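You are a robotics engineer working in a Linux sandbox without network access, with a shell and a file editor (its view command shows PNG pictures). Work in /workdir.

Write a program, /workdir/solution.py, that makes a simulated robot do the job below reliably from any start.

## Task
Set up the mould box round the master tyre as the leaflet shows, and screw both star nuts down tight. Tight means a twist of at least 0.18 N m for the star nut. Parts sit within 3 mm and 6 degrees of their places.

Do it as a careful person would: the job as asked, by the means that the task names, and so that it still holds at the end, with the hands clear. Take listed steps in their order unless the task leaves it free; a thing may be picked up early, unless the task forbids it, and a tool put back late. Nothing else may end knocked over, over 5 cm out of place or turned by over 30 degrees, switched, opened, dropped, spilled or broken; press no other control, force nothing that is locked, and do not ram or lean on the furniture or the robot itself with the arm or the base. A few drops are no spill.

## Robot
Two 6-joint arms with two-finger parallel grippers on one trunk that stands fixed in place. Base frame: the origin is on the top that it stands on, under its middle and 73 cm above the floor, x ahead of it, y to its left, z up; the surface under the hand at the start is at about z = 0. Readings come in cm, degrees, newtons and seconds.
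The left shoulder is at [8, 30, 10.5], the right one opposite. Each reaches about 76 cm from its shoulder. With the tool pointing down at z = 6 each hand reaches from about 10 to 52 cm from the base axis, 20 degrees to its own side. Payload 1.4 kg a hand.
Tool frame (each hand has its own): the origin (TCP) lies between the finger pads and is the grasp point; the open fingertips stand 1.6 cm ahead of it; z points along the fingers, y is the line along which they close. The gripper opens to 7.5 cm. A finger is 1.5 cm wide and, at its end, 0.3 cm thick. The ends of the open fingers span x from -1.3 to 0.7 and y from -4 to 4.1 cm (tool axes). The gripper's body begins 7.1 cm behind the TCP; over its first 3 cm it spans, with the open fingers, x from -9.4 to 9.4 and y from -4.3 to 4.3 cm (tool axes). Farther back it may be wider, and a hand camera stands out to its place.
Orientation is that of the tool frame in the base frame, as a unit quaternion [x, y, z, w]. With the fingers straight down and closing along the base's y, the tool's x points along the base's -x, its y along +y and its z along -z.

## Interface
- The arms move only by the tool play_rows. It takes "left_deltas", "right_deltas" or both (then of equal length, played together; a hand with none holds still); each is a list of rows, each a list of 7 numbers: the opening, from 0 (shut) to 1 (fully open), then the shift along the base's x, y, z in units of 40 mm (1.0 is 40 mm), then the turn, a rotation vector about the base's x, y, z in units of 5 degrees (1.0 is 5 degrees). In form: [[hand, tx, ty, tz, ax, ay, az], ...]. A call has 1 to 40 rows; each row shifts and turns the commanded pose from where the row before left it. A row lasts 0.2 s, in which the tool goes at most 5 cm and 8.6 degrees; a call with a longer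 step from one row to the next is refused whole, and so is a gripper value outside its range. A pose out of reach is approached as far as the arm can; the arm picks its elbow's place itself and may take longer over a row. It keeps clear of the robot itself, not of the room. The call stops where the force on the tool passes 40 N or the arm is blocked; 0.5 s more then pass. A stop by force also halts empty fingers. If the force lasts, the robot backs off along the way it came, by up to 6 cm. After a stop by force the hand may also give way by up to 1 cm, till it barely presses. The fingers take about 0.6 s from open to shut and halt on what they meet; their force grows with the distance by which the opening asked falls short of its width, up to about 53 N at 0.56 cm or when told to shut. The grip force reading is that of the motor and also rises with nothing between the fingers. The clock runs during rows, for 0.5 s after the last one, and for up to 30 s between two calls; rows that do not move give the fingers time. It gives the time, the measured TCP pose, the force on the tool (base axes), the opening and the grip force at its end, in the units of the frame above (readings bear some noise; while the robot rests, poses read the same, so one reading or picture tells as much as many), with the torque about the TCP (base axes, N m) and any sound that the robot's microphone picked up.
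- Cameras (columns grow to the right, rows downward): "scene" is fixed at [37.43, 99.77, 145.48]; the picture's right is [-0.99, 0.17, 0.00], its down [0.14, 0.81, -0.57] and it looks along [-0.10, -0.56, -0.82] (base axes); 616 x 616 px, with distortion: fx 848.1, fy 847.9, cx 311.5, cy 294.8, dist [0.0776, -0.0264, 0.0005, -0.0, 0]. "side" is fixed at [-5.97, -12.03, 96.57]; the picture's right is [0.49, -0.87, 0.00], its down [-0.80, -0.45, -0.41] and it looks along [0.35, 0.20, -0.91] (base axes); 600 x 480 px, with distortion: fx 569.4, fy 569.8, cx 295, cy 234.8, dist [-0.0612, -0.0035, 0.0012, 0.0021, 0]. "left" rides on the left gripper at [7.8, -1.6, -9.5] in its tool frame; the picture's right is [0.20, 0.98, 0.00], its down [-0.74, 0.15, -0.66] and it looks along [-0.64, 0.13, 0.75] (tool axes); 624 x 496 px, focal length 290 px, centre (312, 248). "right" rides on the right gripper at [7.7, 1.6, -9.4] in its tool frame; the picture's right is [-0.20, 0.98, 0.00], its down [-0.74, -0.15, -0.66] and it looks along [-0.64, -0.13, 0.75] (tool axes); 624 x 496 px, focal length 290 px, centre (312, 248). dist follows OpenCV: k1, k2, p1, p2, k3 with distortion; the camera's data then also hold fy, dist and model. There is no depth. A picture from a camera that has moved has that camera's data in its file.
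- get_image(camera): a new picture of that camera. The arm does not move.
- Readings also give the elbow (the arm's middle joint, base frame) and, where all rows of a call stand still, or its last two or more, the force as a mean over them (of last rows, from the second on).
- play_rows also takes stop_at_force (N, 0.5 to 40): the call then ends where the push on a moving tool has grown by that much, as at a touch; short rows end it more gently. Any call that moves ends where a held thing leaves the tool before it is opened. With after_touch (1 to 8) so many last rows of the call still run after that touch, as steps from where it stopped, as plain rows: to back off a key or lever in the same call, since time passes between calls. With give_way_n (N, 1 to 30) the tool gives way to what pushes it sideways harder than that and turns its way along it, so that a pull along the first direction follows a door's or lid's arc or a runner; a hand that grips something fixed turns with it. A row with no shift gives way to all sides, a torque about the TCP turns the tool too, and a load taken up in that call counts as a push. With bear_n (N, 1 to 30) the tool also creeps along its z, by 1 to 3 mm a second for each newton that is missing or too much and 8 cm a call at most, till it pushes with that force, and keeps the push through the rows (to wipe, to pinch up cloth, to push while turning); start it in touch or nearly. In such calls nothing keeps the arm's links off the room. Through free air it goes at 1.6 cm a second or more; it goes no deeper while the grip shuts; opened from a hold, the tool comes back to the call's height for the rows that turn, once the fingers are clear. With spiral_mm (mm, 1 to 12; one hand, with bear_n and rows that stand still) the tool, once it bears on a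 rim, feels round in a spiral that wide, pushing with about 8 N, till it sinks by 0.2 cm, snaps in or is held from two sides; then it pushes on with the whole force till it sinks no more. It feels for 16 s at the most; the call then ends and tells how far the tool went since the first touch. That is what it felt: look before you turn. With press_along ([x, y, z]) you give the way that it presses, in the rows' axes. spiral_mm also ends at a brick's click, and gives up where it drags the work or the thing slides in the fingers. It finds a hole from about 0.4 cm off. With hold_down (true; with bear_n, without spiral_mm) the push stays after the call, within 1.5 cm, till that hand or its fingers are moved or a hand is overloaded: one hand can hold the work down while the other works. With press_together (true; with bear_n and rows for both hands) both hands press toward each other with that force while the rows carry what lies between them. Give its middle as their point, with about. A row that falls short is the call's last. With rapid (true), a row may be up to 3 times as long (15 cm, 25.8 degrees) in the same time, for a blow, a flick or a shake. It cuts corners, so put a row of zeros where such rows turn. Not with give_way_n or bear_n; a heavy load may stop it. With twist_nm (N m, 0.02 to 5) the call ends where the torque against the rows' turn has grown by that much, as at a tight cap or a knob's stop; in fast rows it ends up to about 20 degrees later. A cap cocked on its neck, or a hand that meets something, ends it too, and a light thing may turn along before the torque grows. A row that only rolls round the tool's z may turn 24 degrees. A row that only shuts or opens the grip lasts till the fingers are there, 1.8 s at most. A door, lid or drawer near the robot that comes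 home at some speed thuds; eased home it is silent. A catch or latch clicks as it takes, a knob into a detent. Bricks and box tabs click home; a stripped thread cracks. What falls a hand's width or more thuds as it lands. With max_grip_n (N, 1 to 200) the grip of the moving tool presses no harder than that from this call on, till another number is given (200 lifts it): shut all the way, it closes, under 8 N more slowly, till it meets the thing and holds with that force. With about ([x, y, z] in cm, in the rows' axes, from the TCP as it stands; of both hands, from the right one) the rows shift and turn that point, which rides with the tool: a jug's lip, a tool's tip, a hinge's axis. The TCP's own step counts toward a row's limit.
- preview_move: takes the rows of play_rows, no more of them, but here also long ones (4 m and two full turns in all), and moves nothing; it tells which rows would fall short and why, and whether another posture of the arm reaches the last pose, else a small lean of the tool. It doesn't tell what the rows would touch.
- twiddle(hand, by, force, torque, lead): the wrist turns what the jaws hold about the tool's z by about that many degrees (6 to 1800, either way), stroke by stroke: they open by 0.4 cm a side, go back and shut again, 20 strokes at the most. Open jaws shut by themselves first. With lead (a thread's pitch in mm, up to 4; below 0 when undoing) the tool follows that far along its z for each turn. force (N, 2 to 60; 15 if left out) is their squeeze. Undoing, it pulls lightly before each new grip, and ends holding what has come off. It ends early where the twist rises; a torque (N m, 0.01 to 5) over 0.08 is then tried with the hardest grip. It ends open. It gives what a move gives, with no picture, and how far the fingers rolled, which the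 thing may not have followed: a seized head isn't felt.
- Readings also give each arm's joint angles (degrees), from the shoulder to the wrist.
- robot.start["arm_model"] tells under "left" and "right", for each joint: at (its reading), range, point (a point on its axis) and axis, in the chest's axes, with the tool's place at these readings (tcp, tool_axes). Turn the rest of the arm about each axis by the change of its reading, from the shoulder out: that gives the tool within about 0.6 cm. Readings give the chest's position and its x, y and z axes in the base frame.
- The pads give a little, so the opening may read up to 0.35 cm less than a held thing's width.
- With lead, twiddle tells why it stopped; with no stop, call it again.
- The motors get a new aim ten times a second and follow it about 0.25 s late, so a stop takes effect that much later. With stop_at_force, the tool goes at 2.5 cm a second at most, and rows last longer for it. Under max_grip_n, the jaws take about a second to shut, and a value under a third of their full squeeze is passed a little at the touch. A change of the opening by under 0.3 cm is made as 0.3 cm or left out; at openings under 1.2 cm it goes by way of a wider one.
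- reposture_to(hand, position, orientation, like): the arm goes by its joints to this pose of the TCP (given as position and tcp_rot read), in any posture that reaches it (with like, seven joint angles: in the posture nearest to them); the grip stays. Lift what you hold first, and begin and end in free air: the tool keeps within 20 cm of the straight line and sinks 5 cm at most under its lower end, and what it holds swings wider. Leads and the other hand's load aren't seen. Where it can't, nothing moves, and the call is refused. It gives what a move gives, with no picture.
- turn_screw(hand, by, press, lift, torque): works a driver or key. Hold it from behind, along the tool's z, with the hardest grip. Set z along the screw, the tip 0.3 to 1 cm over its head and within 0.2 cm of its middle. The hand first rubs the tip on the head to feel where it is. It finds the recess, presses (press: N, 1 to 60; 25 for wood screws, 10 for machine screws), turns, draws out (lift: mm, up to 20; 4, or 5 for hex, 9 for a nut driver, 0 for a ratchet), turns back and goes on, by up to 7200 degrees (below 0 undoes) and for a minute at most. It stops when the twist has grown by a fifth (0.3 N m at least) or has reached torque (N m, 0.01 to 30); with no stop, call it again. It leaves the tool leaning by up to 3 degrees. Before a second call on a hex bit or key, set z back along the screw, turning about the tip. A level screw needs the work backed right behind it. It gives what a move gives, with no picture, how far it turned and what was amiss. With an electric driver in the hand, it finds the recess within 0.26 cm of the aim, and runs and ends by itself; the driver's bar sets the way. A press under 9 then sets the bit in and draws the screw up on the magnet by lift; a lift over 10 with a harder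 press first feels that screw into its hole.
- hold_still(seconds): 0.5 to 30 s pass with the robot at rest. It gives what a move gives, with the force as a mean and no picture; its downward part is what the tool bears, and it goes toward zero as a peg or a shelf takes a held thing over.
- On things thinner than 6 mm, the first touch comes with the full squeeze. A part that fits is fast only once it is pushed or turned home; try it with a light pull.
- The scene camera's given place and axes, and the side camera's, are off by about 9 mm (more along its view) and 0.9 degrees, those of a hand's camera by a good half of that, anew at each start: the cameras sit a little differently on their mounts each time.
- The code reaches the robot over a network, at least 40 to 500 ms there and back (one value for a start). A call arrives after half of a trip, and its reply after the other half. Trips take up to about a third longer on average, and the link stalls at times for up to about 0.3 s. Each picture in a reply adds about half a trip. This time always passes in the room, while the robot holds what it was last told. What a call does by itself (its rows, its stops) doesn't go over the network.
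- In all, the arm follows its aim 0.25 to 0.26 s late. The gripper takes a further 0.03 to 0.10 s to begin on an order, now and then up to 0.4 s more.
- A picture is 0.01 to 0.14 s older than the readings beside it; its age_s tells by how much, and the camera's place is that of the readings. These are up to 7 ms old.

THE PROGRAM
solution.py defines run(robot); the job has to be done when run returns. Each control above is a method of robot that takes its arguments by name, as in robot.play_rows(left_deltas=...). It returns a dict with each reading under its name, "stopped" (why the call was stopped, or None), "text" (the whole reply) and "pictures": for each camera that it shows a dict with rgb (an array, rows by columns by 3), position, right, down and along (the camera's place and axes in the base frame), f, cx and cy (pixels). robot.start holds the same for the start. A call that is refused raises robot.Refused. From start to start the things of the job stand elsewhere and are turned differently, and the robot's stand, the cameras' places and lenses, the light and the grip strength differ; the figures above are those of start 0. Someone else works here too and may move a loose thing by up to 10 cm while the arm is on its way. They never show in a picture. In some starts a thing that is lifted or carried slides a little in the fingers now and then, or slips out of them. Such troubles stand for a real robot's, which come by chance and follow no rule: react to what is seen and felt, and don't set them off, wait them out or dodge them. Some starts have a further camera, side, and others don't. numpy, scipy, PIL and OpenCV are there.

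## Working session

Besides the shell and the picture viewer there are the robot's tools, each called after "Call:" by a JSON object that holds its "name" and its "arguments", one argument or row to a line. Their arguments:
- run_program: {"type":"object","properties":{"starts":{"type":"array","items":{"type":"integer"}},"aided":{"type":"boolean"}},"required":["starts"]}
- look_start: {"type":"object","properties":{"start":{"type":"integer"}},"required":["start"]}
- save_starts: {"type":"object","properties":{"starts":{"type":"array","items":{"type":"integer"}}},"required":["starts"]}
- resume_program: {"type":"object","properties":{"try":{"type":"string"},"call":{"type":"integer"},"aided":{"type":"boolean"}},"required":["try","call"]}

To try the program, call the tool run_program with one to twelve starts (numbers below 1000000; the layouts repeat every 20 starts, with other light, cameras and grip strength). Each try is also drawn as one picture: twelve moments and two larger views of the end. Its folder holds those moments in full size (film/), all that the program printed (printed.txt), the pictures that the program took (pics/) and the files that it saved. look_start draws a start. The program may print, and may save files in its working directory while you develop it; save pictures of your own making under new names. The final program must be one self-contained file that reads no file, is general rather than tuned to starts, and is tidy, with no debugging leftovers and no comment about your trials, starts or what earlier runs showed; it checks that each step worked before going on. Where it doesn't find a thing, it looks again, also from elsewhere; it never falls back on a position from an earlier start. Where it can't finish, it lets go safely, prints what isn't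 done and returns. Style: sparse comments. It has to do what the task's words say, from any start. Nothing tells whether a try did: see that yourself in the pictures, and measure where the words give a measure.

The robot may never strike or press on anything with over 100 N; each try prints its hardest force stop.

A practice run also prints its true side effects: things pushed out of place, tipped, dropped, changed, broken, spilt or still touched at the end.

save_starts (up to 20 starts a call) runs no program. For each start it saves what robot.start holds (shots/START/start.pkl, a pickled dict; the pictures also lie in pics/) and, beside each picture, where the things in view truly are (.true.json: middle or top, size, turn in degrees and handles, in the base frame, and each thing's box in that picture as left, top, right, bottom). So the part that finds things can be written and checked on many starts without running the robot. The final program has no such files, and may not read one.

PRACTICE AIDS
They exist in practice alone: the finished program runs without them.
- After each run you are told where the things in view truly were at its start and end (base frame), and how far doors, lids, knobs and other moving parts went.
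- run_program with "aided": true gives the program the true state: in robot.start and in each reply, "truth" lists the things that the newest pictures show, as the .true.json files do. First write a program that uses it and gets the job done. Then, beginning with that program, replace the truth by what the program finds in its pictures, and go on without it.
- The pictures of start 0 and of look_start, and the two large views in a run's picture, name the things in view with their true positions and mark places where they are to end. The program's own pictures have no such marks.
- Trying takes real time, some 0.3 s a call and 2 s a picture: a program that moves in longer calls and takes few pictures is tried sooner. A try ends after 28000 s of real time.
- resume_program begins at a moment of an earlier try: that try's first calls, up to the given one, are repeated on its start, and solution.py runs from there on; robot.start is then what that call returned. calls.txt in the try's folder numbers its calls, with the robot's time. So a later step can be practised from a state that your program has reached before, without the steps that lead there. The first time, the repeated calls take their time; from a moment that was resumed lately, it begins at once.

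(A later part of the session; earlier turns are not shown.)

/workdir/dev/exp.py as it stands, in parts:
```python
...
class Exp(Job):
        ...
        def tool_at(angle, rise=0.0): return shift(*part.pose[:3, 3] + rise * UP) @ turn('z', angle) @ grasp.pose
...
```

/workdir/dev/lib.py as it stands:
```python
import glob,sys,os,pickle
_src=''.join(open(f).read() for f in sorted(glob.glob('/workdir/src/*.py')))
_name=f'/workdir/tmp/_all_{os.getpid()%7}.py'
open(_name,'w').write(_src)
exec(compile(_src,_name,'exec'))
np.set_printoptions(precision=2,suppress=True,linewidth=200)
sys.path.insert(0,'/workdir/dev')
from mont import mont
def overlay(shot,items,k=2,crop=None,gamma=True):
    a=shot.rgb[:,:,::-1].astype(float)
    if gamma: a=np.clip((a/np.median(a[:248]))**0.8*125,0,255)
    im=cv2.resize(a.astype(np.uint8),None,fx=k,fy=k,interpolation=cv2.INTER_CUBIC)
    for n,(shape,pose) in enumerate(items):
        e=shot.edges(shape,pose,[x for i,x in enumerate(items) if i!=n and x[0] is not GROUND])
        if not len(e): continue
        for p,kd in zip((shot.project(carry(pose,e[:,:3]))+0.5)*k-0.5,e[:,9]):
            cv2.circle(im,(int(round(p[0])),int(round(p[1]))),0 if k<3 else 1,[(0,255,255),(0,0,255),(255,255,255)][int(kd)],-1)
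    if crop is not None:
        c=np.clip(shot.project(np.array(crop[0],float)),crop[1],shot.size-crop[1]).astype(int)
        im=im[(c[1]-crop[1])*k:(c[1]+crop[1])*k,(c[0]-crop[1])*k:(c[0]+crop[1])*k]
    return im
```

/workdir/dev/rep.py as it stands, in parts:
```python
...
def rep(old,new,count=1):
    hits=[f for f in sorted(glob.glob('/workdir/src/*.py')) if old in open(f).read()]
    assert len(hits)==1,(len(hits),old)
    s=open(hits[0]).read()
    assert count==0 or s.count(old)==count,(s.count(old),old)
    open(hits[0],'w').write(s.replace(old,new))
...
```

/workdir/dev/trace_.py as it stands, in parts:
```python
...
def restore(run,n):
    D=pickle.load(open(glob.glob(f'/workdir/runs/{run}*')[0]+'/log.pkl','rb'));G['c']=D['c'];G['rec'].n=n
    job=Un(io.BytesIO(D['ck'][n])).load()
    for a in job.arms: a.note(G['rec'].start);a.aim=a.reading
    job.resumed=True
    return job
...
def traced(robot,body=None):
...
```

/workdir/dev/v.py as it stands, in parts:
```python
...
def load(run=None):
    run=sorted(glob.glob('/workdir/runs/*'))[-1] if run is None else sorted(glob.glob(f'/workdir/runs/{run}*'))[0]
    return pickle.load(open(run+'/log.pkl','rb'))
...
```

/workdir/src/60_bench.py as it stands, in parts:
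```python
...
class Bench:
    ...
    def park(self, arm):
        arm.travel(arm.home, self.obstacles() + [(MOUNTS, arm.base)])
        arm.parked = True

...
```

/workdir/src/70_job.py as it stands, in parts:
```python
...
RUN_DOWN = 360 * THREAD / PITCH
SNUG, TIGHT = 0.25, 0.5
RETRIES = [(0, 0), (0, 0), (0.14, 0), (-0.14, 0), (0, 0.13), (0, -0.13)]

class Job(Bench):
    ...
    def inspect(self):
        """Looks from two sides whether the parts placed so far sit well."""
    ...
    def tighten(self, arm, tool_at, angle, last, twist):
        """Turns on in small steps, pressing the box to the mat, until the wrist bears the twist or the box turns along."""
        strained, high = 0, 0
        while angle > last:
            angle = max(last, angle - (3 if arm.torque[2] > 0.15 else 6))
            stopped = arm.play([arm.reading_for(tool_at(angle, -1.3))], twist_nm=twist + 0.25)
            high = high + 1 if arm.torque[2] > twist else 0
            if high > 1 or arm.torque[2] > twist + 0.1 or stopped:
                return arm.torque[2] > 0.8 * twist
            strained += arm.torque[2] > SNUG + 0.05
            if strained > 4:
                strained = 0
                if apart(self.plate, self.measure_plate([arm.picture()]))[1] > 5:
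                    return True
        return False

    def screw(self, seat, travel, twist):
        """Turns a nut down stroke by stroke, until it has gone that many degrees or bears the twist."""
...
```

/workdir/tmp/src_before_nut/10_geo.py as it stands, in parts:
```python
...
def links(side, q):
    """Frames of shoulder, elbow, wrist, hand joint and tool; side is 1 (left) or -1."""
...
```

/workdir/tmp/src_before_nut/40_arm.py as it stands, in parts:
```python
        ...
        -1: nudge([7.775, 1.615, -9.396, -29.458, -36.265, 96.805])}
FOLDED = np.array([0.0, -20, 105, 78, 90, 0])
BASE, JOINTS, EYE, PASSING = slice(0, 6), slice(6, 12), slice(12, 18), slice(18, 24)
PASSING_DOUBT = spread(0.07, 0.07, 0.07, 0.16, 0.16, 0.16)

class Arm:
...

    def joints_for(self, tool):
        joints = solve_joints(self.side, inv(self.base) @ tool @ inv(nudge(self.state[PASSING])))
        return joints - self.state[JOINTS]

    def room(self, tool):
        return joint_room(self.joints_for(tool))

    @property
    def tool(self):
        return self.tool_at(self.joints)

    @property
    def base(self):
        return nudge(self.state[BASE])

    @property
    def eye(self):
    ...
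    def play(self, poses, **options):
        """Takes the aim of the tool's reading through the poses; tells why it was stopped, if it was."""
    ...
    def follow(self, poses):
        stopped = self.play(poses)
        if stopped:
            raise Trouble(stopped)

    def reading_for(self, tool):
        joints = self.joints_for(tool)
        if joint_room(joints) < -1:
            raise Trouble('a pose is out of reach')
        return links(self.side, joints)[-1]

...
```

```bash
cd /workdir; cat src/10_geo.py src/25_models.py; for s in 14 17 6 11; do echo == $s; grep -E "Trouble|tighten|screw|measure_plate|track_plate|END|Not done|box is|put_back" runs/027_start$s/log.txt | cut -c1-170 | tail -32; done
```

```text
"""Builds the mould box round the master tyre and screws both star nuts down.

Lengths are in cm. Poses are 4 x 4 matrices in the board's frame: its origin lies on the
table under the middle of the base plate, and y runs along the plate toward the long walls.
The hand cameras find that frame in every picture, which also calibrates the arms.
"""
import collections
import contextlib
import copy
import functools
import itertools

import cv2
import numpy as np
from scipy.spatial import ConvexHull
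from scipy.spatial.transform import Rotation


class Trouble(Exception):
    """A step did not work."""


class NoWay(Trouble):
    """There is no free way to a pose."""


# ---------------------------------------------------------------- poses

def frame(rot=np.eye(3), at=(0, 0, 0)):
    pose = np.eye(4)
    pose[:3, :3], pose[:3, 3] = rot, at
    return pose


def shift(x=0.0, y=0.0, z=0.0):
    return frame(at=(x, y, z))


def turn(axis, degrees):
    i, j = {'x': (1, 2), 'y': (2, 0), 'z': (0, 1)}[axis]
    c, s = np.cos(np.radians(degrees)), np.sin(np.radians(degrees))
    pose = np.eye(4)
    pose[i, i], pose[i, j], pose[j, i], pose[j, j] = c, -s, s, c
    return pose


def inv(pose):
    return frame(pose[:3, :3].T, -pose[:3, :3].T @ pose[:3, 3])


def nudge(step):
    """The pose for a shift (cm) and a rotation vector (degrees)."""
    return frame(cv2.Rodrigues(np.radians(np.asarray(step[3:], float)))[0], step[:3])


def offset(pose):
    return np.r_[pose[:3, 3], Rotation.from_matrix(pose[:3, :3]).as_rotvec(degrees=True)]


def apart(a, b):
    """Distance and angle between two poses."""
    step = offset(inv(a) @ b)
    return np.linalg.norm(step[:3]), np.linalg.norm(step[3:])


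def blend(a, b, share):
    return a @ nudge(offset(inv(a) @ b) * share)


def carry(pose, points):
    return np.asarray(points) @ pose[:3, :3].T + pose[:3, 3]


def carry_all(poses, points):
    return points @ poses[..., :3, :3].swapaxes(-1, -2) + poses[..., None, :3, 3]


def about(point, move):
    return shift(*point) @ move @ shift(*-np.asarray(point))


def swing(a, b):
    """The least turn that takes one direction to another."""
    axis = np.cross(a, b)
    return nudge(np.r_[0, 0, 0, unit(axis) * np.degrees(np.arctan2(np.linalg.norm(axis), np.dot(a, b)))])


def unit(v):
    return v / (np.linalg.norm(v, axis=-1, keepdims=True) + 1e-12)


def spread(*sigmas):
    return np.diag(np.square(np.array(sigmas, float)))


STILL, DOWN, UP = np.eye(4), turn('y', 180), np.array([0.0, 0, 1])


def pointing(yaw, lean):
    """Fingers down, turned by yaw and leaning away from the hand's camera."""
    return turn('z', yaw) @ turn('y', -lean) @ DOWN


# ---------------------------------------------------------------- kinematics

JOINT_LOW = np.array([-148.0, -88, 20, -88, 2, -118])
JOINT_HIGH = np.array([173.0, 118, 175, 88, 178, 118])
UPPER_ARM, FOREARM, WRIST, HAND = 26.4, (24.5, 0, 6.0), 7.4, (-4.4, 0, -16.63)


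def links(side, q):
    """Frames of shoulder, elbow, wrist, hand joint and tool; side is 1 (left) or -1."""
    shoulder = shift(6, 30 * side, 10.5) @ turn('z', -side * q[0]) @ shift(2) @ turn('y', q[1])
    elbow = shoulder @ shift(z=UPPER_ARM) @ turn('y', q[2] - 90)
    wrist = elbow @ shift(*FOREARM) @ turn('y', q[3] - 90)
    hand = wrist @ shift(z=-WRIST) @ turn('x', side * (q[4] - 90))
    return shoulder, elbow, wrist, hand, hand @ turn('z', side * q[5]) @ shift(*HAND) @ DOWN


def solve_joints(side, tool):
    """Joint angles for a pose or a stack of poses; NaN where out of reach."""
    rot = tool[..., :3, :3] @ DOWN[:3, :3]
    x, y, z = np.moveaxis(tool[..., :3, 3] - rot @ HAND - (6, 30 * side, 10.5), -1, 0)
    heading = np.arctan2(y, x)
    cos, sin = np.cos(heading)[..., None], np.sin(heading)[..., None]
    forward, across = cos * rot[..., 0, :] + sin * rot[..., 1, :], cos * rot[..., 1, :] - sin * rot[..., 0, :]
    pitch = np.arctan2(forward[..., 2], rot[..., 2, 2])
    ahead, up = np.hypot(x, y) - 2 + WRIST * np.sin(pitch), z + WRIST * np.cos(pitch)
    a, b, c = UPPER_ARM, np.linalg.norm(FOREARM), np.hypot(ahead, up)
    with np.errstate(invalid='ignore', divide='ignore'):
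        shoulder = np.arctan2(ahead, up) - np.arccos((a * a + c * c - b * b) / (2 * a * c))
        elbow = np.pi - np.arccos((a * a + b * b - c * c) / (2 * a * b)) + np.arctan2(FOREARM[2], FOREARM[0])
    sway, roll = np.arcsin(np.clip(-across[..., 2], -1, 1)), np.arctan2(across[..., 0], across[..., 1])
    joints = -side * heading, shoulder, elbow, pitch - shoulder - elbow + np.pi, np.pi / 2 + side * sway, side * roll
    return np.degrees(np.stack(joints, -1))


def joint_room(joints):
    """Degrees to the nearest joint limit."""
    return np.nan_to_num(np.minimum(joints - JOINT_LOW, JOINT_HIGH - joints).min(-1), nan=-90.0)


# ---------------------------------------------------------------- the things of the job

MAT_TOP, PLATE_TOP, STUD_TOP, STUD_Y = 0.9, 2.7, 8.8, 7.2
GROOVE_X, GROOVE_Y, GROOVE_FLOOR = 3.7, 5.3, 1.9
RACK_X, RACK_TOP, RACK_SLOTS, LONG_RACK_Y, SHORT_RACK_Y = 5.8, 2.65, (2.55, 9.05), 22.0, -30.5
WALL_HEIGHT = 4.8
COLLAR_TOP, PIN_TOP, REST_TOP, BAR_THICK = 3.2, 4.55, 1.77, 0.71


def moved_marks(pose, marks):
    turned = marks[:, 3:12].reshape(-1, 3) @ pose[:3, :3].T
    return np.c_[carry(pose, marks[:, :3]), turned.reshape(-1, 9), marks[:, 12]]


def make_board(plate=STILL, mat=True):
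    """The base plate at a pose and the mat with its racks; either may be left out."""
    drawn, solid, marks = [], [], []
    if plate is not None:
        drawn += [carry(plate, rod(0.29, PLATE_TOP, STUD_TOP - 0.1, y=y, count=12)) for y in (STUD_Y, -STUD_Y)]
        solid += [carry(plate, block) for block in (box(5.8, 8.8, MAT_TOP, PLATE_TOP), rod(0.39, PLATE_TOP, PIN_TOP, count=8),
                                                    rod(0.8, PLATE_TOP, COLLAR_TOP, count=8))]
        grooves = [outline(oblong(GROOVE_X + side, GROOVE_Y + side, PLATE_TOP), 0.45) for side in (0.335, -0.335)]
        marks += [moved_marks(plate, np.vstack([outline(oblong(5.81, 8.81, PLATE_TOP), 0.35, TONED), *grooves]))]
    if mat:
        for half, y in ((7.01, LONG_RACK_Y), (4.3, SHORT_RACK_Y)):
            solid += [box(5.27, half, MAT_TOP, RACK_TOP, RACK_X, y)]
            marks += [outline(oblong(5.27, half, RACK_TOP, RACK_X, y), 0.45, TONED)]
        solid += [box(0.4, 1.7, MAT_TOP, REST_TOP, x, -18.5) for x in (0.53, 9.53)]
        marks += [outline(oblong(16, 38, MAT_TOP), 1.5)]
        marks += [np.r_[x, y, MAT_TOP, direction, 0, 0, 1, 0, 0, 0, RULED] for i in range(-7, 8) for j in range(-18, 19)
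                  for x, y, direction in ((2 * i, 2 * j + 1, (0, 1, 0)), (2 * i + 1, 2 * j, (1, 0, 0)))]
    return Shape(drawn, solid, marks, tone=(0.8, 0.5, 0.3), step=0.4, rims=PLAIN)


def make_nut(core=1.15, lobe=0.335, reach=1.01, hub=0.71, waist=-0.3, bore=0.31):
    lobes = [rod(lobe, waist, 0.8, x, y, 12) for y, x, _ in unit(ring(1, 0, count=6)) * reach]
    return Shape(drawn=[rod(core, waist, 0.8), *lobes], solid=[rod(hub, -0.8, waist, count=12)],
                 marks=[outline(ring(bore, 0.8, count=16), 1), outline(ring(bore, -0.8, count=12), 1, facing=-1),
                        outline(ring(hub, -0.8), 1, facing=-1)],
                 tone=(-0.4, -0.75, -0.5), step=0.15)


def make_tyre(radius=2.295, inner=1.335, hub=0.455, bore=0.41):
    return Shape(drawn=[rod(radius, -0.85, 0.85, count=48)],
                 marks=[outline(ring(r, z * up, count=n), 1, facing=up) for up in (1, -1)
                        for r, z, n in ((inner, 0.85, 32), (bore, hub, 16))],
                 tone=(-0.3, -0.75, -0.6), step=0.3, sunk=0.45)


def make_bar(thick=BAR_THICK, foot=0.85, neck=1.53, under=2.28, rim=1.7, top=2.38, bore=0.36, lip=1.46):
    funnel = [np.r_[ring(foot, thick, count=32), ring(neck, under, count=32)], rod(rim, under, top, count=32)]
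    return Shape(drawn=[box(8.4, 1.9, 0, thick), *funnel],
                 marks=[*(outline(ring(bore, thick, x, count=16), 1) for x in (STUD_Y, -STUD_Y)),
                        outline(ring(lip, top), 1)],
                 tone=(-0.75, -0.3, 0.55), step=0.3)


# Cuts through a finger: height, span along x and thickness.
FINGER_TIP = [(1.612, -0.502, 0.543, 0.258), (0.923, -1.162, 0.614, 0.335), (-0.338, -2.166, 0.584, 0.58),
              (-1.139, -2.666, 0.604, 0.716)]
FINGER_FACE = [(-3.4, -3.367, 0.6, 1.668)]
FINGER_ROOT = [(-3.2, -5.1, 0.65, 1.65), (-4.7, -7.5, 1.0, 2.4), (-5.3, -9.4, 1.2, 2.6), (-6.9, -9.4, 1.2, 2.7)]
RAIL_BLOCK = box(5.1, 4.4, -9, -6.3, -4.5)


def finger_blocks(side, sections, gape=0.0):
    cuts = [box((front - back) / 2, thick / 2, z, z, (front + back) / 2, side * (thick + gape) / 2)
            for z, back, front, thick in sections]
    return [np.r_[a, b] for a, b in zip(cuts, cuts[1:])]


def make_jaws(width):
    blocks = [block for side in (1, -1) for block in finger_blocks(side, FINGER_TIP + FINGER_FACE, width)]
    jaws = Shape(drawn=blocks, tone=(-1, -1, -1), step=0.12)
    jaws.edges = jaws.edges[(jaws.edges[:, 0] > -2.9) & (jaws.edges[:, 2] > -3.3)]
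    return jaws


def make_palm(side):
    boom = np.r_[box(0.6, 0.6, -13, -11.5, -2), box(0.6, 0.6, -12, -10.6, 8, -1.6 * side)]
    return Shape(solid=[RAIL_BLOCK, rod(3.0, -19, -9, -4.4, count=8),
                        box(1.5, 2.0, -11.2, -9, -8), boom, box(1.5, 1.5, -12.4, -9.55, 8.7, -1.7 * side)], grain=1.5)


def make_wall(half, tone=None, thick=0.3, height=2.4, inset=0.1, drop=0.1):
    block = np.r_[box(half, thick, drop - height, height - drop), box(half - inset, thick - inset, -height, height)]
    return Shape(drawn=[block], tone=tone, step=0.15, grain=0.4, sharp=0.8)


def make_leaflet(depth=19.3, height=26.5, half=21.0):
    return Shape(drawn=[np.r_[box(depth / 2, half, 0, 0, depth / 2), box(0.1, half, height, height, depth)]],
                 tone=(0.7, 0.4, 0.6), step=0.8, grain=2.0)


BOARD, PLATE, MAT = make_board(), make_board(mat=False), make_board(None)
NUT, TYRE, BAR, LEAFLET = make_nut(), make_tyre(), make_bar(), make_leaflet()
LONG_WALL, SHORT_WALL = make_wall(5.6), make_wall(3.35, (0.4, -0.4, -0.8))
GROUND = Shape(solid=[box(16, 38, -1, MAT_TOP), box(70, 90, -5, 0)], grain=3.0)
SUPPLIES = Shape(solid=[box(10, 20, 0, 17, 33, y) for y in (57, -57)], grain=3.0)
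ROOM = Shape(solid=[box(45, 2, 0, 60, -5, -60), box(2, 60, 0, 60, 40)], grain=30.0)
MOUNTS = Shape(solid=[rod(5.5, 0, 17, 6, y, 8) for y in (30, -30)] + [rod(6, 0, 20, count=8)], grain=3.0)
LIMBS = [Shape(solid=[block], grain=3.0) for block in (rod(3.8, 0, 29, count=8), box(16, 4, -3, 10, 11), box(6, 3.5, -11, 3, 3))]
FINGERS = {side: Shape(solid=finger_blocks(side, FINGER_TIP + FINGER_ROOT), grain=0.4) for side in (1, -1)}
PALMS, RAIL = {side: make_palm(side) for side in (1, -1)}, Shape(solid=[RAIL_BLOCK], grain=3.0)


def fingers(tool, width):
    return [(FINGERS[s], tool @ shift(y=s * width / 2)) for s in (1, -1)]


def gripper(side, tool, width):
    return fingers(tool, width) + [(PALMS[side], tool)]


def ground_under(points):
    return MAT_TOP * (abs(points[..., :2]) < (16, 38)).all(-1)


== 14
Trouble: the tyre does not go into its place
  67  118s  put_back tyre
 419  567s  screw (0.00 7.20 8.90) yaw0 tilt0.0(972.0, 0.25)
 464  662s  screw: turned978 twist0.00 [134.3s]
 468  670s  screw (0.00 -7.20 8.90) yaw0 tilt0.0(3240.0, 0.25)
 596  901s   tighten False from -113 5 8 Fz 4.0
 625  929s   tighten False from -5 8 11 10 9 11 16 5 13 9 11 11 13 19 11 17 12 15 22 13 22 22 19 27 17 Fz 3.1
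 632  938s   tighten True from -5 25 36 Fz 5.0
 637  943s  screw: turned2178 twist0.25 [424.7s]
 642  953s   track_plate: MOVED (0.05 -0.12 0.00 0.00 -0.00 -1.79)TRUE (0.00 -0.10 4.90) yaw-92 tilt0 
 646  961s  screw (0.28 7.08 8.90) yaw-2 tilt0.0(3240.0, 0.5)
 721 1090s   measure_plate: (0.06 0.04 -0.00 0.00 0.00 -0.59)TRUE (0.10 -0.10 4.90) yaw-92 tilt0 
 721 1090s   tighten False from 202 28 19 16 28 15 25 20 28 34 20 34 32 26 26 32 19 30 25 27 27 19 24 19 23 23 25 31 Fz 3.8
 744 1115s   tighten True from 302 27 22 24 27 28 25 30 28 27 28 37 28 38 34 28 64 Fz 3.7
 749 1120s  screw: turned2166 twist0.50 [285.8s]
 753 1125s   track_plate: MOVED (0.10 -0.08 -0.00 0.00 -0.00 -2.47)TRUE (0.10 -0.10 4.90) yaw-92 tilt0 
 758 1140s  screw (-0.21 -7.27 8.90) yaw-2 tilt0.0(3456.0, 0.5)
 770 1153s   tighten True from -11 56 90 Fz 4.3
 775 1159s  screw: turned2188 twist0.50 [21.5s]
 780 1169s   track_plate: MOVED (0.46 -0.47 -0.00 0.00 -0.00 -6.76)TRUE (0.40 -0.50 4.90) yaw-97 tilt0 
The box is built and both nuts are tight.
 786 1184s  END real 1672s
== 17
Trouble: the nut is not where it was
 423  606s  screw (0.00 7.20 8.90) yaw0 tilt0.0(972.0, 0.25)
 476  713s  screw: turned1105 twist0.00 [149.5s]
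 480  719s  screw (0.00 -7.20 8.90) yaw0 tilt0.0(3240.0, 0.25)
 570  914s   tighten False from -150 7 Fz 7.8
 612  954s   tighten True from 27 10 10 9 11 6 12 10 12 11 12 11 9 5 10 9 13 16 17 16 12 28 17 19 25 28 22 23 23 24 40 Fz 7.0
 617  960s  screw: turned2185 twist0.25 [355.6s]
 624  977s   track_plate: MOVED (0.38 -0.25 -0.00 0.00 0.00 -2.24)TRUE (0.30 -0.30 4.90) yaw-92 tilt0 
 629  993s  screw (0.66 6.94 8.90) yaw-2 tilt0.0(3240.0, 0.5)
 730 1143s   measure_plate: (0.06 0.03 -0.00 -0.00 0.00 -1.00)TRUE (0.40 -0.20 4.90) yaw-93 tilt0 
 731 1144s   tighten True from 322 28 25 17 14 21 18 17 21 19 17 17 21 22 18 20 18 18 19 19 23 21 22 16 25 23 20 20 21 20 20 26 26 32 27 27 31 27 27 34 24 31 37 81 Fz 8.4
 736 1150s  screw: turned2166 twist0.50 [279.5s]
 740 1154s   track_plate: MOVED (0.44 -0.22 -0.01 0.00 -0.00 -3.22)TRUE (0.40 -0.20 4.90) yaw-93 tilt0 
 745 1168s  screw (0.04 -7.41 8.89) yaw-3 tilt0.0(3456.0, 0.5)
 758 1183s   tighten False from 64 1 Fz -0.9
 764 1189s   tighten False from 65 0 Fz 0.1
 770 1194s   tighten True from 66 67 Fz 8.5
 775 1200s  screw: turned2215 twist0.50 [42.2s]
The box is built and both nuts are tight.
 782 1218s  END real 1665s
== 6
Trouble: the fingers missed the tyre
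Trouble: the bar does not go into its place
 413  525s  put_back bar
Trouble: the bar does not sit in the fingers as it should
 451  584s  put_back bar
Trouble: the nut does not sit in the fingers as it should
 535  697s  put_back nut
 638  834s  screw (0.00 7.20 8.90) yaw0 tilt0.0(972.0, 0.25)
 690  941s  screw: turned1083 twist0.00 [151.4s]
 694  949s  screw (0.00 -7.20 8.90) yaw0 tilt0.0(3240.0, 0.25)
 823 1169s   tighten False from -151 9 6 6 10 9 11 10 12 7 6 9 9 4 10 Fz 2.4
 838 1186s   tighten True from -47 7 12 10 12 7 13 19 24 27 28 Fz 4.0
 843 1192s  screw: turned2166 twist0.25 [333.3s]
 847 1197s  screw (0.00 7.20 8.90) yaw0 tilt0.0(3240.0, 0.5)
 933 1329s   tighten False from 268 18 20 14 24 15 20 17 15 16 20 19 19 18 24 14 23 22 13 20 26 18 27 18 25 22 30 22 24 27 22 23 27 32 30 21 30 23 30 Fz 9.3
 946 1344s   tighten True from 321 37 27 22 26 28 76 Fz 2.9
 951 1350s  screw: turned2181 twist0.50 [280.6s]
 961 1376s   track_plate: MOVED (-2.15 -0.78 0.00 -0.00 0.00 -15.15)TRUE (-2.20 -0.80 4.90) yaw-105 tilt0 
 965 1384s  screw (-4.03 -7.73 8.90) yaw-15 tilt0.0(3456.0, 0.5)
 978 1399s   tighten True from 311 60 81 Fz 6.1
 983 1405s  screw: turned2176 twist0.50 [20.0s]
The box is built and both nuts are tight.
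 989 1418s  END real 1842s
== 11
Trouble: the fingers missed the tyre
Trouble: the bar does not go into its place
 394  501s  put_back bar
Trouble: stopped in row 1 (right hand): the held thing left the tool; the commanded pose is now the measured one
Trouble: the bar does not go into its place
 475  608s  put_back bar
 613  771s  screw (0.00 7.20 8.90) yaw0 tilt0.0(972.0, 0.25)
 663  875s  screw: turned1089 twist0.00 [146.0s]
 667  883s  screw (0.00 -7.20 8.90) yaw0 tilt0.0(3240.0, 0.25)
 788 1105s   tighten False from -43 12 12 9 9 10 13 13 9 12 13 14 11 2 10 16 10 21 Fz 4.6
 799 1118s   tighten True from 40 18 17 25 27 28 Fz 4.7
 804 1124s  screw: turned2151 twist0.25 [320.4s]
 808 1129s   track_plate: MOVED (0.13 -0.13 -0.00 -0.00 -0.00 -1.72)TRUE (0.10 -0.10 4.90) yaw-92 tilt0 
 813 1140s  screw (0.34 7.06 8.90) yaw-2 tilt0.0(3240.0, 0.5)
 868 1240s   tighten False from 148 16 21 17 18 9 Fz 4.7
 910 1278s   tighten True from 321 14 21 26 13 17 16 19 14 21 19 20 15 23 27 16 22 15 19 22 23 19 18 20 27 24 20 27 22 36 27 22 31 24 22 21 27 63 Fz 6.0
 915 1283s  screw: turned2175 twist0.50 [258.7s]
 919 1289s   track_plate: MOVED (-0.09 -0.20 -0.00 -0.00 -0.00 -3.28)TRUE (-0.10 -0.20 4.90) yaw-93 tilt0 
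 924 1304s  screw (-0.51 -7.39 8.90) yaw-3 tilt0.0(3456.0, 0.5)
 938 1316s   tighten True from 25 55 72 Fz 3.8
 943 1322s  screw: turned2161 twist0.50 [22.2s]
 947 1328s   track_plate: MOVED (0.16 -0.63 -0.00 -0.00 -0.00 -5.61)TRUE (0.10 -0.40 4.90) yaw-96 tilt0 
 950 1336s   track_plate: MOVED (0.16 -0.41 -0.01 -0.00 -0.00 -5.67)TRUE (0.10 -0.40 4.90) yaw-96 tilt0 
The box is built and both nuts are tight.
 956 1351s  END real 1777s
```

```bash
cd /workdir/dev; cat > /tmp/e.py <<'EOF'
from rep import *
rep('''    @property
    def aimed(self):''','''    def pressing(self, tool, newtons):
        """The aim with which the soft joints press straight down on something that holds the tool at a pose."""
        joints = self.joints_for(tool)
        levers = np.array([(self.tool_at(joints + 0.01 * e) - tool)[2, 3] for e in np.eye(6)]) / np.radians(1)
        return links(self.side, joints - SOFTNESS * levers * newtons)[-1]

    @property
    def aimed(self):''')
rep('''FOLDED = np.array([0.0, -20, 105, 78, 90, 0])
''','''FOLDED = np.array([0.0, -20, 105, 78, 90, 0])
SOFTNESS = np.array([0.72, 0.72, 0.72, 6, 6, 6])  # degrees per N m
''')
rep('''        strained, high = 0, 0
        while angle > last:
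            angle = max(last, angle - (3 if arm.torque[2] > 0.15 else 6))
            stopped = arm.play([arm.reading_for(tool_at(angle, -1.3))], twist_nm=twist + 0.25)
''','''        strained, high = 0, 0
        arm.follow([arm.pressing(tool_at(angle), share * PRESS) for share in (0.25, 0.5, 0.75, 1)])
        while angle > last:
            angle = max(last, angle - (2 if arm.torque[2] > 0.2 else 3))
            stopped = arm.play([arm.pressing(tool_at(angle), PRESS)], twist_nm=twist + 0.25)
''')
rep("SNUG, TIGHT = 0.25, 0.5\n","SNUG, TIGHT, PRESS = 0.25, 0.5, 18\n")
EOF
PYTHONPATH=. python /tmp/e.py; cat rep.py; python -c "
import pickle
for s in (14,6,17,11):
    D=pickle.load(open('/workdir/runs/027_start%d/log.pkl'%s,'rb'));print(s,sorted(D['ck'])[-12:])"; ls /workdir/runs/027_start14 | head; cat exp.py | head -40
```

```text
import glob
def rep(old,new,count=1):
    hits=[f for f in sorted(glob.glob('/workdir/src/*.py')) if old in open(f).read()]
    assert len(hits)==1,(len(hits),old)
    s=open(hits[0]).read()
    assert count==0 or s.count(old)==count,(s.count(old),old)
    open(hits[0],'w').write(s.replace(old,new))
def between(a,b,new):
    hits=[f for f in sorted(glob.glob('/workdir/src/*.py')) if a in open(f).read()]
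    assert len(hits)==1,(len(hits),a)
    s=open(hits[0]).read();assert s.count(a)==1,a
    i=s.index(a);j=len(s) if b is None else s.index(b,i+1)
    open(hits[0],'w').write(s[:i]+new+s[j:])
14 [392, 414, 419, 464, 468, 637, 646, 749, 758, 775, 784, 786]
6 [615, 633, 638, 690, 694, 843, 847, 951, 965, 983, 987, 989]
17 [397, 419, 423, 476, 480, 617, 629, 736, 745, 775, 780, 782]
11 [589, 609, 613, 663, 667, 804, 813, 915, 924, 943, 954, 956]
calls.txt
film
film.png
log.pkl
log.txt
pics
printed.txt
solution.py
from trace_ import *
class Exp(Job):
    def measure_nut(self, arm, seat):
        part = seat.part
        for _ in range(2):
            fit = Fit(NUT, part.pose, part.pose, spread(0.15, 0.15, 0.03, 0.3, 0.3, 15), [self.look(arm)], self.around(part))
            if fit.solve(600).share > 0.4:
                angle = np.degrees(np.arctan2(fit.pose[1, 0], fit.pose[0, 0]))
                part.pose = shift(*fit.pose[:2, 3], part.pose[2,3]) @ turn('z', angle)
                say('nut',fs(fit),ps(fit.pose),true('nut',part.pose[:3,3]))
                return angle
        raise Trouble('the nut on the stud was not seen')
    def turn_to(self, seat, total, fine, limit, press=0.4):
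        arm, grasp, angles = self.plan_strokes(seat)
        part, opening = seat.part, grasp.width + 1.8
        name='A' if seat.pose[1,3]>0 else 'B'
        def tool_at(angle, rise=0.0): return shift(*part.pose[:3, 3] + rise * UP) @ turn('z', angle) @ grasp.pose
        def roll(first, last, step, rise=0.0): return [arm.reading_for(tool_at(angle, rise)) for angle in np.linspace(first, last, int(abs(last - first) / step) + 2)]
        def at(first,last): return first + (offset(inv(tool_at((first + last) / 2)) @ arm.tool)[3:] @ grasp.pose[2, :3] + (last - first) / 2)
        if not hasattr(seat,'turned'): seat.turned=0;part.pose[2,3]=8.88
        arm.opening, here = opening, angles[0] - 30
        self.go(arm, tool_at(here, 2.5))
        self.measure_nut(arm, seat)
        arm.close_in(tool_at(here), within=0.2, stride=0.6)
        done=False
        while not done and seat.turned<total-5:
            angle = self.measure_nut(arm, seat)
            first = angles[0] - (angles[0] - angle) % 60
            arm.follow(roll(here, first, 8))
            arm.close_in(tool_at(first), within=0.1)
            arm.set_opening(0, max_grip_n=HARD_GRIP if seat.turned>fine-200 else GRIP)
            last = max(angles[-1], first - 200, first-(total-seat.turned))
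            mid = float(np.clip(first-(fine-seat.turned),last,first))
            if mid<first-1: arm.play(roll(first, mid, 8, -0.1), twist_nm=0.5)
            if mid>last+1:
                for pose in roll(mid, last, 3, -press):
                    stopped = arm.play([pose], twist_nm=0.8)
                    print('step',name,'%.0f lag %.1f tz %.2f Fz %.1f'%(seat.turned+first-at(first,last),offset(inv(arm.reading) @ arm.aim)[5], arm.torque[2], arm.force[2]), [x[1] for x in self.robot.yaws(arm)], stopped or '')
                    if arm.torque[2]>limit or stopped: done=True;break
            here=at(first,last);seat.turned+=first-here
```

```bash
cd /workdir; cat > solution.py <<'EOF'
import sys; sys.path.insert(0,'/workdir/dev')
from trace_ import *
def body(r):
    j=restore('027_start14',637)
    A,B=j.stages[-1]
    j.inspect()
    for seat in (B,A,B):
        seat.twist=0
        j.screw(seat,3400,0.6)
        j.inspect()
    for a in j.arms: j.park(a)
def run(robot): traced(robot,body)
EOF
```

```text
(no output)
```

Call:
{"name": "resume_program", "arguments": {
  "try": "027_start14",
  "call": 637,
  "aided": true
}}

```text
start 14: the program ran to its end; ended at 1287 s after 274 calls; force stops 0; side effects: none; picture: runs/028_start14/film.png
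truly, at the start (base frame, cm): master tyre middle [47.3, 36.9, 1.8], turned 89.0 degrees; long mould wall middle [38.7, 27.3, 3.3], turned -90.0 degrees; short mould wall middle [38.7, -25.2, 3.3], turned -90.0 degrees; long mould wall middle [45.2, 27.3, 3.3], turned -90.0 degrees; short mould wall middle [45.2, -25.2, 3.3], turned -90.0 degrees; pouring bar middle [41.2, -13.2, 3.1], turned 0.0 degrees; star nut middle [24.5, -28.9, 1.7], turned 127.0 degrees; star nut middle [53.1, -25.2, 1.0], turned 78.0 degrees; mould base plate middle [36.2, 5.3, 4.9], turned -90.0 degrees; mould project board middle [36.2, 5.3, 1.4], turned -90.0 degrees; yellow resin bottle middle [67.7, -37.7, 6.3], turned -98.0 degrees; teal resin bottle middle [64.7, -47.2, 6.3], turned -118.0 degrees; mould leaflet middle [62.8, 5.7, 13.3], turned -89.0 degrees; silicone tub middle [64.7, 54.3, 5.0], turned -76.0 degrees
truly, at the end (base frame, cm): master tyre middle [36.2, 5.3, 4.1], turned -139.0 degrees; long mould wall middle [39.9, 5.1, 4.3], turned -94.0 degrees; short mould wall middle [36.5, 10.6, 4.3], turned 176.0 degrees; long mould wall middle [32.5, 5.6, 4.3], turned -94.0 degrees; short mould wall middle [35.8, 0.1, 4.3], turned 176.0 degrees; pouring bar middle [36.3, 5.3, 8.0], turned 86.0 degrees; star nut middle [36.7, 12.5, 8.3], turned -134.0 degrees; star nut middle [35.6, -1.9, 8.3], turned -19.0 degrees; mould base plate middle [36.2, 5.3, 4.9], turned -94.0 degrees; mould project board middle [36.2, 5.3, 1.4], turned -90.0 degrees; teal resin bottle middle [64.7, -47.2, 6.3], turned -118.0 degrees
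```

```bash
cd /workdir; grep -E "Trouble|tighten|screw|measure_plate|track_plate|END|Not done|box is|put_back|>>|Error|nut #" runs/028_start14/log.txt | cut -c1-330 | tail -42
```

```text
 642  953s   track_plate: MOVED (0.05 -0.13 0.00 0.00 -0.00 -1.79)TRUE (0.00 -0.10 4.90) yaw-92 tilt0 
 646  961s      nut #2,3 sh0.80 n169 c0.85/sh0.81 n171 c0.85  (0.27 7.07 8.61) yaw63 tilt0.1 TRUE (0.30 7.10 8.60) yaw-27 tilt0
 646  961s      nut #2,3 sh0.95 n193 c0.84/sh0.97 n202 c0.85  (-0.19 -7.33 8.25) yaw-70 tilt0.1 TRUE (-0.20 -7.30 8.30) yaw80 tilt0
 646  961s  screw (-0.17 -7.32 8.90) yaw-2 tilt0.0(3400, 0.6)
 673  994s   measure_plate: (0.00 -0.01 0.00 0.00 0.00 0.04)TRUE (0.00 -0.10 4.90) yaw-92 tilt0 
 679  998s   measure_plate: (0.01 -0.00 0.00 0.00 0.00 -0.04)TRUE (0.00 -0.10 4.90) yaw-92 tilt0 
 685 1003s   measure_plate: (0.00 0.01 0.00 -0.00 -0.00 -0.06)TRUE (0.00 -0.10 4.90) yaw-92 tilt0 
 691 1008s   measure_plate: (0.00 0.01 -0.00 -0.00 -0.00 -0.09)TRUE (0.00 -0.10 4.90) yaw-92 tilt0 
 697 1012s   measure_plate: (0.00 0.00 -0.00 -0.00 -0.00 -0.10)TRUE (0.00 -0.10 4.90) yaw-92 tilt0 
 703 1017s   measure_plate: (0.01 -0.02 -0.00 -0.00 -0.00 -0.13)TRUE (0.00 -0.10 4.90) yaw-92 tilt0 
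 709 1022s   measure_plate: (0.01 -0.03 -0.00 0.00 -0.00 -0.21)TRUE (0.00 -0.10 4.90) yaw-92 tilt0 
 715 1026s   measure_plate: (-0.03 -0.01 0.00 0.00 -0.00 -0.05)TRUE (0.00 -0.10 4.90) yaw-92 tilt0 
 720 1031s   tighten True from -10 8 24 30 38 27 34 27 28 32 37 47 34 36 39 35 39 32 39 42 41 37 46 48 56 48 48 51 42 48 49 52 48 49 54 49 48 54 56 69 56 62 55 65 59 69 55 61 56 52 62 63 Fz 13.6
 725 1037s  screw: turned2275 twist0.60 [153.0s]
 729 1043s      nut #6,7 sh0.93 n192 c0.74/sh0.93 n192 c0.71  (0.31 7.07 8.62) yaw63 tilt0.1 TRUE (0.30 7.10 8.60) yaw-27 tilt0
 729 1043s      nut #6,7 sh0.82 n174 c0.86/sh0.84 n181 c0.89  (-0.19 -7.33 8.24) yaw-167 tilt0.1 TRUE (-0.20 -7.30 8.30) yaw-17 tilt1
 729 1043s  screw (0.28 7.07 8.90) yaw-2 tilt0.0(3400, 0.6)
 786 1155s   measure_plate: (-0.04 0.13 -0.00 0.00 0.00 -2.06)TRUE (0.00 0.00 4.90) yaw-94 tilt0 
 792 1159s   measure_plate: (-0.03 0.13 -0.00 0.00 0.00 -2.07)TRUE (0.00 0.00 4.90) yaw-94 tilt0 
 795 1162s   tighten False from 144 27 46 40 35 47 41 40 44 42 34 34 51 38 34 Fz 17.5
 808 1179s   measure_plate: (-0.04 0.12 -0.00 0.00 0.00 -2.18)TRUE (0.00 0.00 4.90) yaw-94 tilt0 
 814 1184s   measure_plate: (-0.03 0.13 -0.00 -0.00 0.00 -2.09)TRUE (0.00 0.00 4.90) yaw-94 tilt0 
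 820 1188s   measure_plate: (-0.05 0.14 -0.00 0.00 -0.00 -2.20)TRUE (0.00 0.00 4.90) yaw-94 tilt0 
 826 1193s   measure_plate: (-0.05 0.18 -0.00 0.00 -0.00 -2.24)TRUE (0.00 0.00 4.90) yaw-94 tilt0 
 832 1197s   measure_plate: (-0.05 0.13 -0.00 0.00 -0.00 -2.27)TRUE (0.00 0.00 4.90) yaw-94 tilt0 
 838 1202s   measure_plate: (-0.05 0.13 -0.00 0.00 -0.00 -2.30)TRUE (0.00 0.00 4.90) yaw-94 tilt0 
 844 1206s   measure_plate: (-0.05 0.13 -0.00 0.00 -0.00 -2.33)TRUE (0.00 0.00 4.90) yaw-94 tilt0 
 850 1211s   measure_plate: (-0.05 0.13 -0.00 0.00 -0.00 -2.33)TRUE (0.00 0.00 4.90) yaw-94 tilt0 
 856 1216s   measure_plate: (-0.04 0.13 -0.00 0.00 -0.00 -2.35)TRUE (0.00 0.00 4.90) yaw-94 tilt0 
 862 1220s   measure_plate: (-0.06 0.14 0.00 0.00 -0.00 -2.44)TRUE (0.00 0.00 4.90) yaw-94 tilt0 
 868 1225s   measure_plate: (-0.05 0.14 0.00 0.00 -0.00 -2.47)TRUE (0.00 0.00 4.90) yaw-94 tilt0 
 871 1228s   tighten True from 307 -8 19 38 44 32 32 34 41 37 35 36 34 41 39 50 41 40 36 39 38 41 55 45 54 45 40 42 45 41 43 43 51 45 43 48 38 46 45 46 48 46 50 46 45 49 47 49 44 49 55 47 46 45 47 49 43 52 60 61 77 Fz 15.6
 876 1234s  screw: turned2177 twist0.60 [394.8s]
 880 1239s   track_plate: MOVED (0.01 0.03 -0.00 0.00 -0.00 -4.29)TRUE (0.00 0.00 4.90) yaw-94 tilt0 
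 885 1254s      nut #18,19 sh0.85 n191 c0.74/sh0.90 n200 c0.79  (0.57 7.26 8.26) yaw-46 tilt0.2 TRUE (0.50 7.20 8.30) yaw-134 tilt0
 885 1254s      nut #18,19 sh0.82 n172 c0.86/sh0.84 n172 c0.89  (-0.54 -7.14 8.26) yaw-169 tilt0.0 TRUE (-0.60 -7.20 8.30) yaw-19 tilt0
 885 1254s  screw (-0.53 -7.15 8.90) yaw-4 tilt0.0(3400, 0.6)
 900 1269s   tighten True from 13 3 48 53 78 Fz 17.9
 905 1275s  screw: turned2285 twist0.60 [28.0s]
 909 1281s      nut #22,23 sh0.90 n193 c0.71/sh0.91 n195 c0.72  (0.56 7.23 8.27) yaw-47 tilt0.1 TRUE (0.50 7.20 8.30) yaw-134 tilt0
 909 1281s      nut #22,23 sh0.82 n173 c0.87/sh0.84 n176 c0.88  (-0.54 -7.14 8.27) yaw-169 tilt0.0 TRUE (-0.60 -7.20 8.30) yaw-19 tilt0
 911 1287s  END real 1601s
```

```bash
cd /workdir; ls runs | tr '\n' ' '; echo; for r in $(grep -l "^step" runs/*/log.txt); do echo $r; grep "^step" $r | awk '{printf "%s%s:%s ", ($2!=p?"\n"$2" ":""), $3, $7; p=$2}' | awk '{s=$1; for(i=2;i<=NF;i+=4) s=s" "$i; print s" | "$(NF-2),$(NF-1),$NF}' | cut -c1-700; done
```

```text
002_start6 003_start0 005_start25 005_start3 006_start25 007_start25 007_start26 007_start37 008_start0 009_start0 010_start0 011_start0 012_start0 013_start0 014_start0 015_start0 016_start3 017_start3 018_start3 019_start3 020_start0 021_start0 022_start0 023_start1 023_start2 023_start4 024_start22 024_start24 024_start44 024_start9 025_start10 025_start11 025_start12 025_start13 025_start5 025_start6 025_start7 025_start8 026_start11 026_start14 026_start15 026_start17 026_start19 026_start26 026_start31 026_start34 026_start37 026_start6 027_start11 027_start14 027_start17 027_start6 028_start14 
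runs/023_start1/log.txt
runs/023_start2/log.txt
runs/023_start4/log.txt
runs/024_start22/log.txt
runs/024_start24/log.txt
runs/024_start44/log.txt
runs/024_start9/log.txt
runs/025_start13/log.txt
runs/025_start5/log.txt
runs/025_start7/log.txtawk: cmd. line:1: (FILENAME=- FNR=1) fatal: attempt to access field -2
awk: cmd. line:1: (FILENAME=- FNR=1) fatal: attempt to access field -2
awk: cmd. line:1: (FILENAME=- FNR=1) fatal: attempt to access field -2
awk: cmd. line:1: (FILENAME=- FNR=1) fatal: attempt to access field -2
awk: cmd. line:1: (FILENAME=- FNR=1) fatal: attempt to access field -2
awk: cmd. line:1: (FILENAME=- FNR=1) fatal: attempt to access field -2
awk: cmd. line:1: (FILENAME=- FNR=1) fatal: attempt to access field -2
awk: cmd. line:1: (FILENAME=- FNR=1) fatal: attempt to access field -2
awk: cmd. line:1: (FILENAME=- FNR=1) fatal: attempt to access field -2
awk: cmd. line:1: (FILENAME=- FNR=1) fatal: attempt to access field -2
```

```bash
cd /workdir; python - <<'EOF'
import glob,re,numpy as np
for r in sorted(glob.glob('runs/*/log.txt')):
    L=[l.split() for l in open(r) if l.startswith('step')]
    if not L: continue
    segs=[]
    for l in L:
        try: c=float(l[2]);t=float(l[l.index('tz')+1])
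        except Exception: continue
        if not segs or segs[-1][0]!=l[1]: segs.append((l[1],[]))
        segs[-1][1].append((c,t))
    print(r)
    for n,v in segs:
        v=np.array(v);b=(v[:,0]//40).astype(int)
        print('  ',n,' '.join('%d:%d'%(40*k,100*np.median(v[b==k,1])) for k in np.unique(b))[-150:],'| last',' '.join('%d:%d'%(c,100*t) for c,t in v[-4:]))
EOF
```

```text
runs/023_start1/log.txt
runs/023_start2/log.txt
runs/023_start4/log.txt
runs/024_start22/log.txt
   A 1920:6 1960:6 2000:8 2040:8 2080:8 2120:8 2160:7 2200:8 2240:7 2280:8 2320:8 2360:9 | last 2389:13 2393:8 2396:6 2398:8
runs/024_start24/log.txt
   A 1960:4 2000:6 2040:6 2080:8 2120:11 2160:26 | last 2175:26 2177:27 2180:28 2184:28
runs/024_start44/log.txt
   A 1920:9 1960:7 | last 1990:5 1993:10 1996:8 1999:8
   B 1920:6 1960:6 2000:7 2040:11 | last 2051:12 2054:10 2056:8 2059:16
   A 1960:3 2000:6 2040:6 | last 2051:7 2054:6 2057:3 2059:8
   B 2040:26 2080:52 | last 2093:51 2096:59 2099:59 2101:72
   A 2040:9 2080:12 | last 2110:14 2113:14 2116:10 2119:11
   B 2080:25 | last 2101:-3 2102:25 2104:61
   A 2080:12 2120:13 2160:15 2200:19 2240:20 | last 2268:20 2271:20 2274:22 2276:64
   B 2080:64 | last 2105:50 2106:64 2109:67 2111:82
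runs/024_start9/log.txt
   B 1920:8 1960:6 2000:8 2040:8 2080:7 2120:7 2160:6 2200:8 2240:8 2280:9 2320:7 2360:7 | last 2390:7 2393:7 2396:5 2399:6
runs/025_start13/log.txt
   A 2000:4 2040:8 2080:7 2120:6 2160:6 2200:7 2240:12 2280:26 2320:46 2360:57 | last 2381:67 2384:64 2387:62 2390:74
   B 2040:41 2080:51 2120:55 2160:64 | last 2171:61 2174:64 2176:48 2178:85
   A 2360:72 2400:46 2440:44 2480:18 | last 2486:17 2490:19 2494:-15 2497:4
runs/025_start5/log.txt
   A 2000:8 2040:7 2080:8 2120:6 2160:9 2200:14 2240:53 2280:77 2320:65 2360:59 2400:57 | last 2393:63 2396:57 2399:63 2402:57
runs/025_start7/log.txt
   B 2000:4 2040:8 2080:6 2120:11 2160:29 2200:46 2240:64 | last 2248:61 2251:68 2254:65 2257:75
   A 2040:30 2080:40 2120:42 2160:52 | last 2169:52 2172:46 2174:60 2176:74
   B 2240:71 2280:38 2320:34 2360:0 | last 2352:43 2356:20 2359:28 2364:0
```

```bash
cd /workdir/dev; python - <<'EOF'
import pickle,numpy as np
for run in ('028_start14','027_start6','027_start11','027_start17','025_start13','025_start5','025_start7'):
    D=pickle.load(open(f'/workdir/runs/{run}/log.pkl','rb'))
    for h in('left','right'):
        v=np.array([(r[h+'_wrist_torque'][2],r[h+'_gripper_width'],r[h+'_gripper_force']) for k,a,r in D['log'] if k=='play_rows' and h+'_deltas' in a and 'twist_nm' in a and 2<r[h+'_gripper_width']<3.2 and r[h+'_gripper_force']>33]).reshape(-1,3)
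        if len(v)<5: continue
        b=(v[:,0]*10).astype(int)
        print(run,h,'F',np.median(v[:,2]),' '.join('%.1f:%.2f-%.2f'%(k/10,v[b==k,1].min(),v[b==k,1].max()) for k in np.unique(b) if k>=0))
EOF
grep -h "grip" /workdir/start0/*.txt 2>/dev/null | head -3
```

```text
028_start14 left F 53.1 0.1:2.34-2.34 0.3:2.34-2.36 0.4:2.34-2.36 0.5:2.35-2.38 0.6:2.38-2.38 0.7:2.38-2.38
028_start14 right F 53.0 0.2:2.35-2.35 0.3:2.35-2.35 0.4:2.35-2.38 0.5:2.35-2.38 0.6:2.36-2.38 0.7:2.36-2.36
027_start6 left F 51.0 0.0:2.38-2.38 0.1:2.34-2.38 0.2:2.34-2.38 0.3:2.38-2.38 0.6:2.38-2.38 0.7:2.38-2.38 0.8:2.34-2.34
027_start11 left F 53.9 0.0:2.38-2.38 0.1:2.35-2.43 0.2:2.35-2.43 0.3:2.38-2.38 0.6:2.35-2.35
027_start11 right F 54.1 0.0:2.35-2.35 0.1:2.35-2.38 0.2:2.38-2.38 0.5:2.35-2.35 0.7:2.35-2.35
027_start17 left F 46.3 0.1:2.35-2.38 0.2:2.35-2.38 0.3:2.35-2.35 0.8:2.35-2.35
027_start17 right F 45.3 0.0:2.35-2.38 0.1:2.35-2.38 0.2:2.35-2.35 0.4:2.35-2.35 0.6:2.35-2.35
025_start13 left F 53.0 0.0:2.32-2.42 0.1:2.34-2.53 0.2:2.30-2.54 0.3:2.35-2.58 0.4:2.30-2.37 0.5:2.30-2.58 0.6:2.30-2.56 0.7:2.38-2.54 0.8:2.37-2.40
025_start13 right F 53.05 0.4:2.34-2.37 0.5:2.34-2.37 0.6:2.37-2.37 0.8:2.37-2.37
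025_start5 left F 52.0 0.0:2.35-2.40 0.1:2.35-2.40 0.2:2.38-2.38 0.3:2.38-2.38 0.4:2.35-2.38 0.5:2.35-2.38 0.6:2.35-2.38 0.7:2.35-2.35 0.8:2.35-2.35
025_start7 left F 46.5 0.0:2.34-2.34 0.1:2.31-2.38 0.2:2.34-2.55 0.3:2.27-2.38 0.4:2.24-2.55 0.5:2.34-2.55 0.6:2.34-2.55 0.7:2.34-2.55
```

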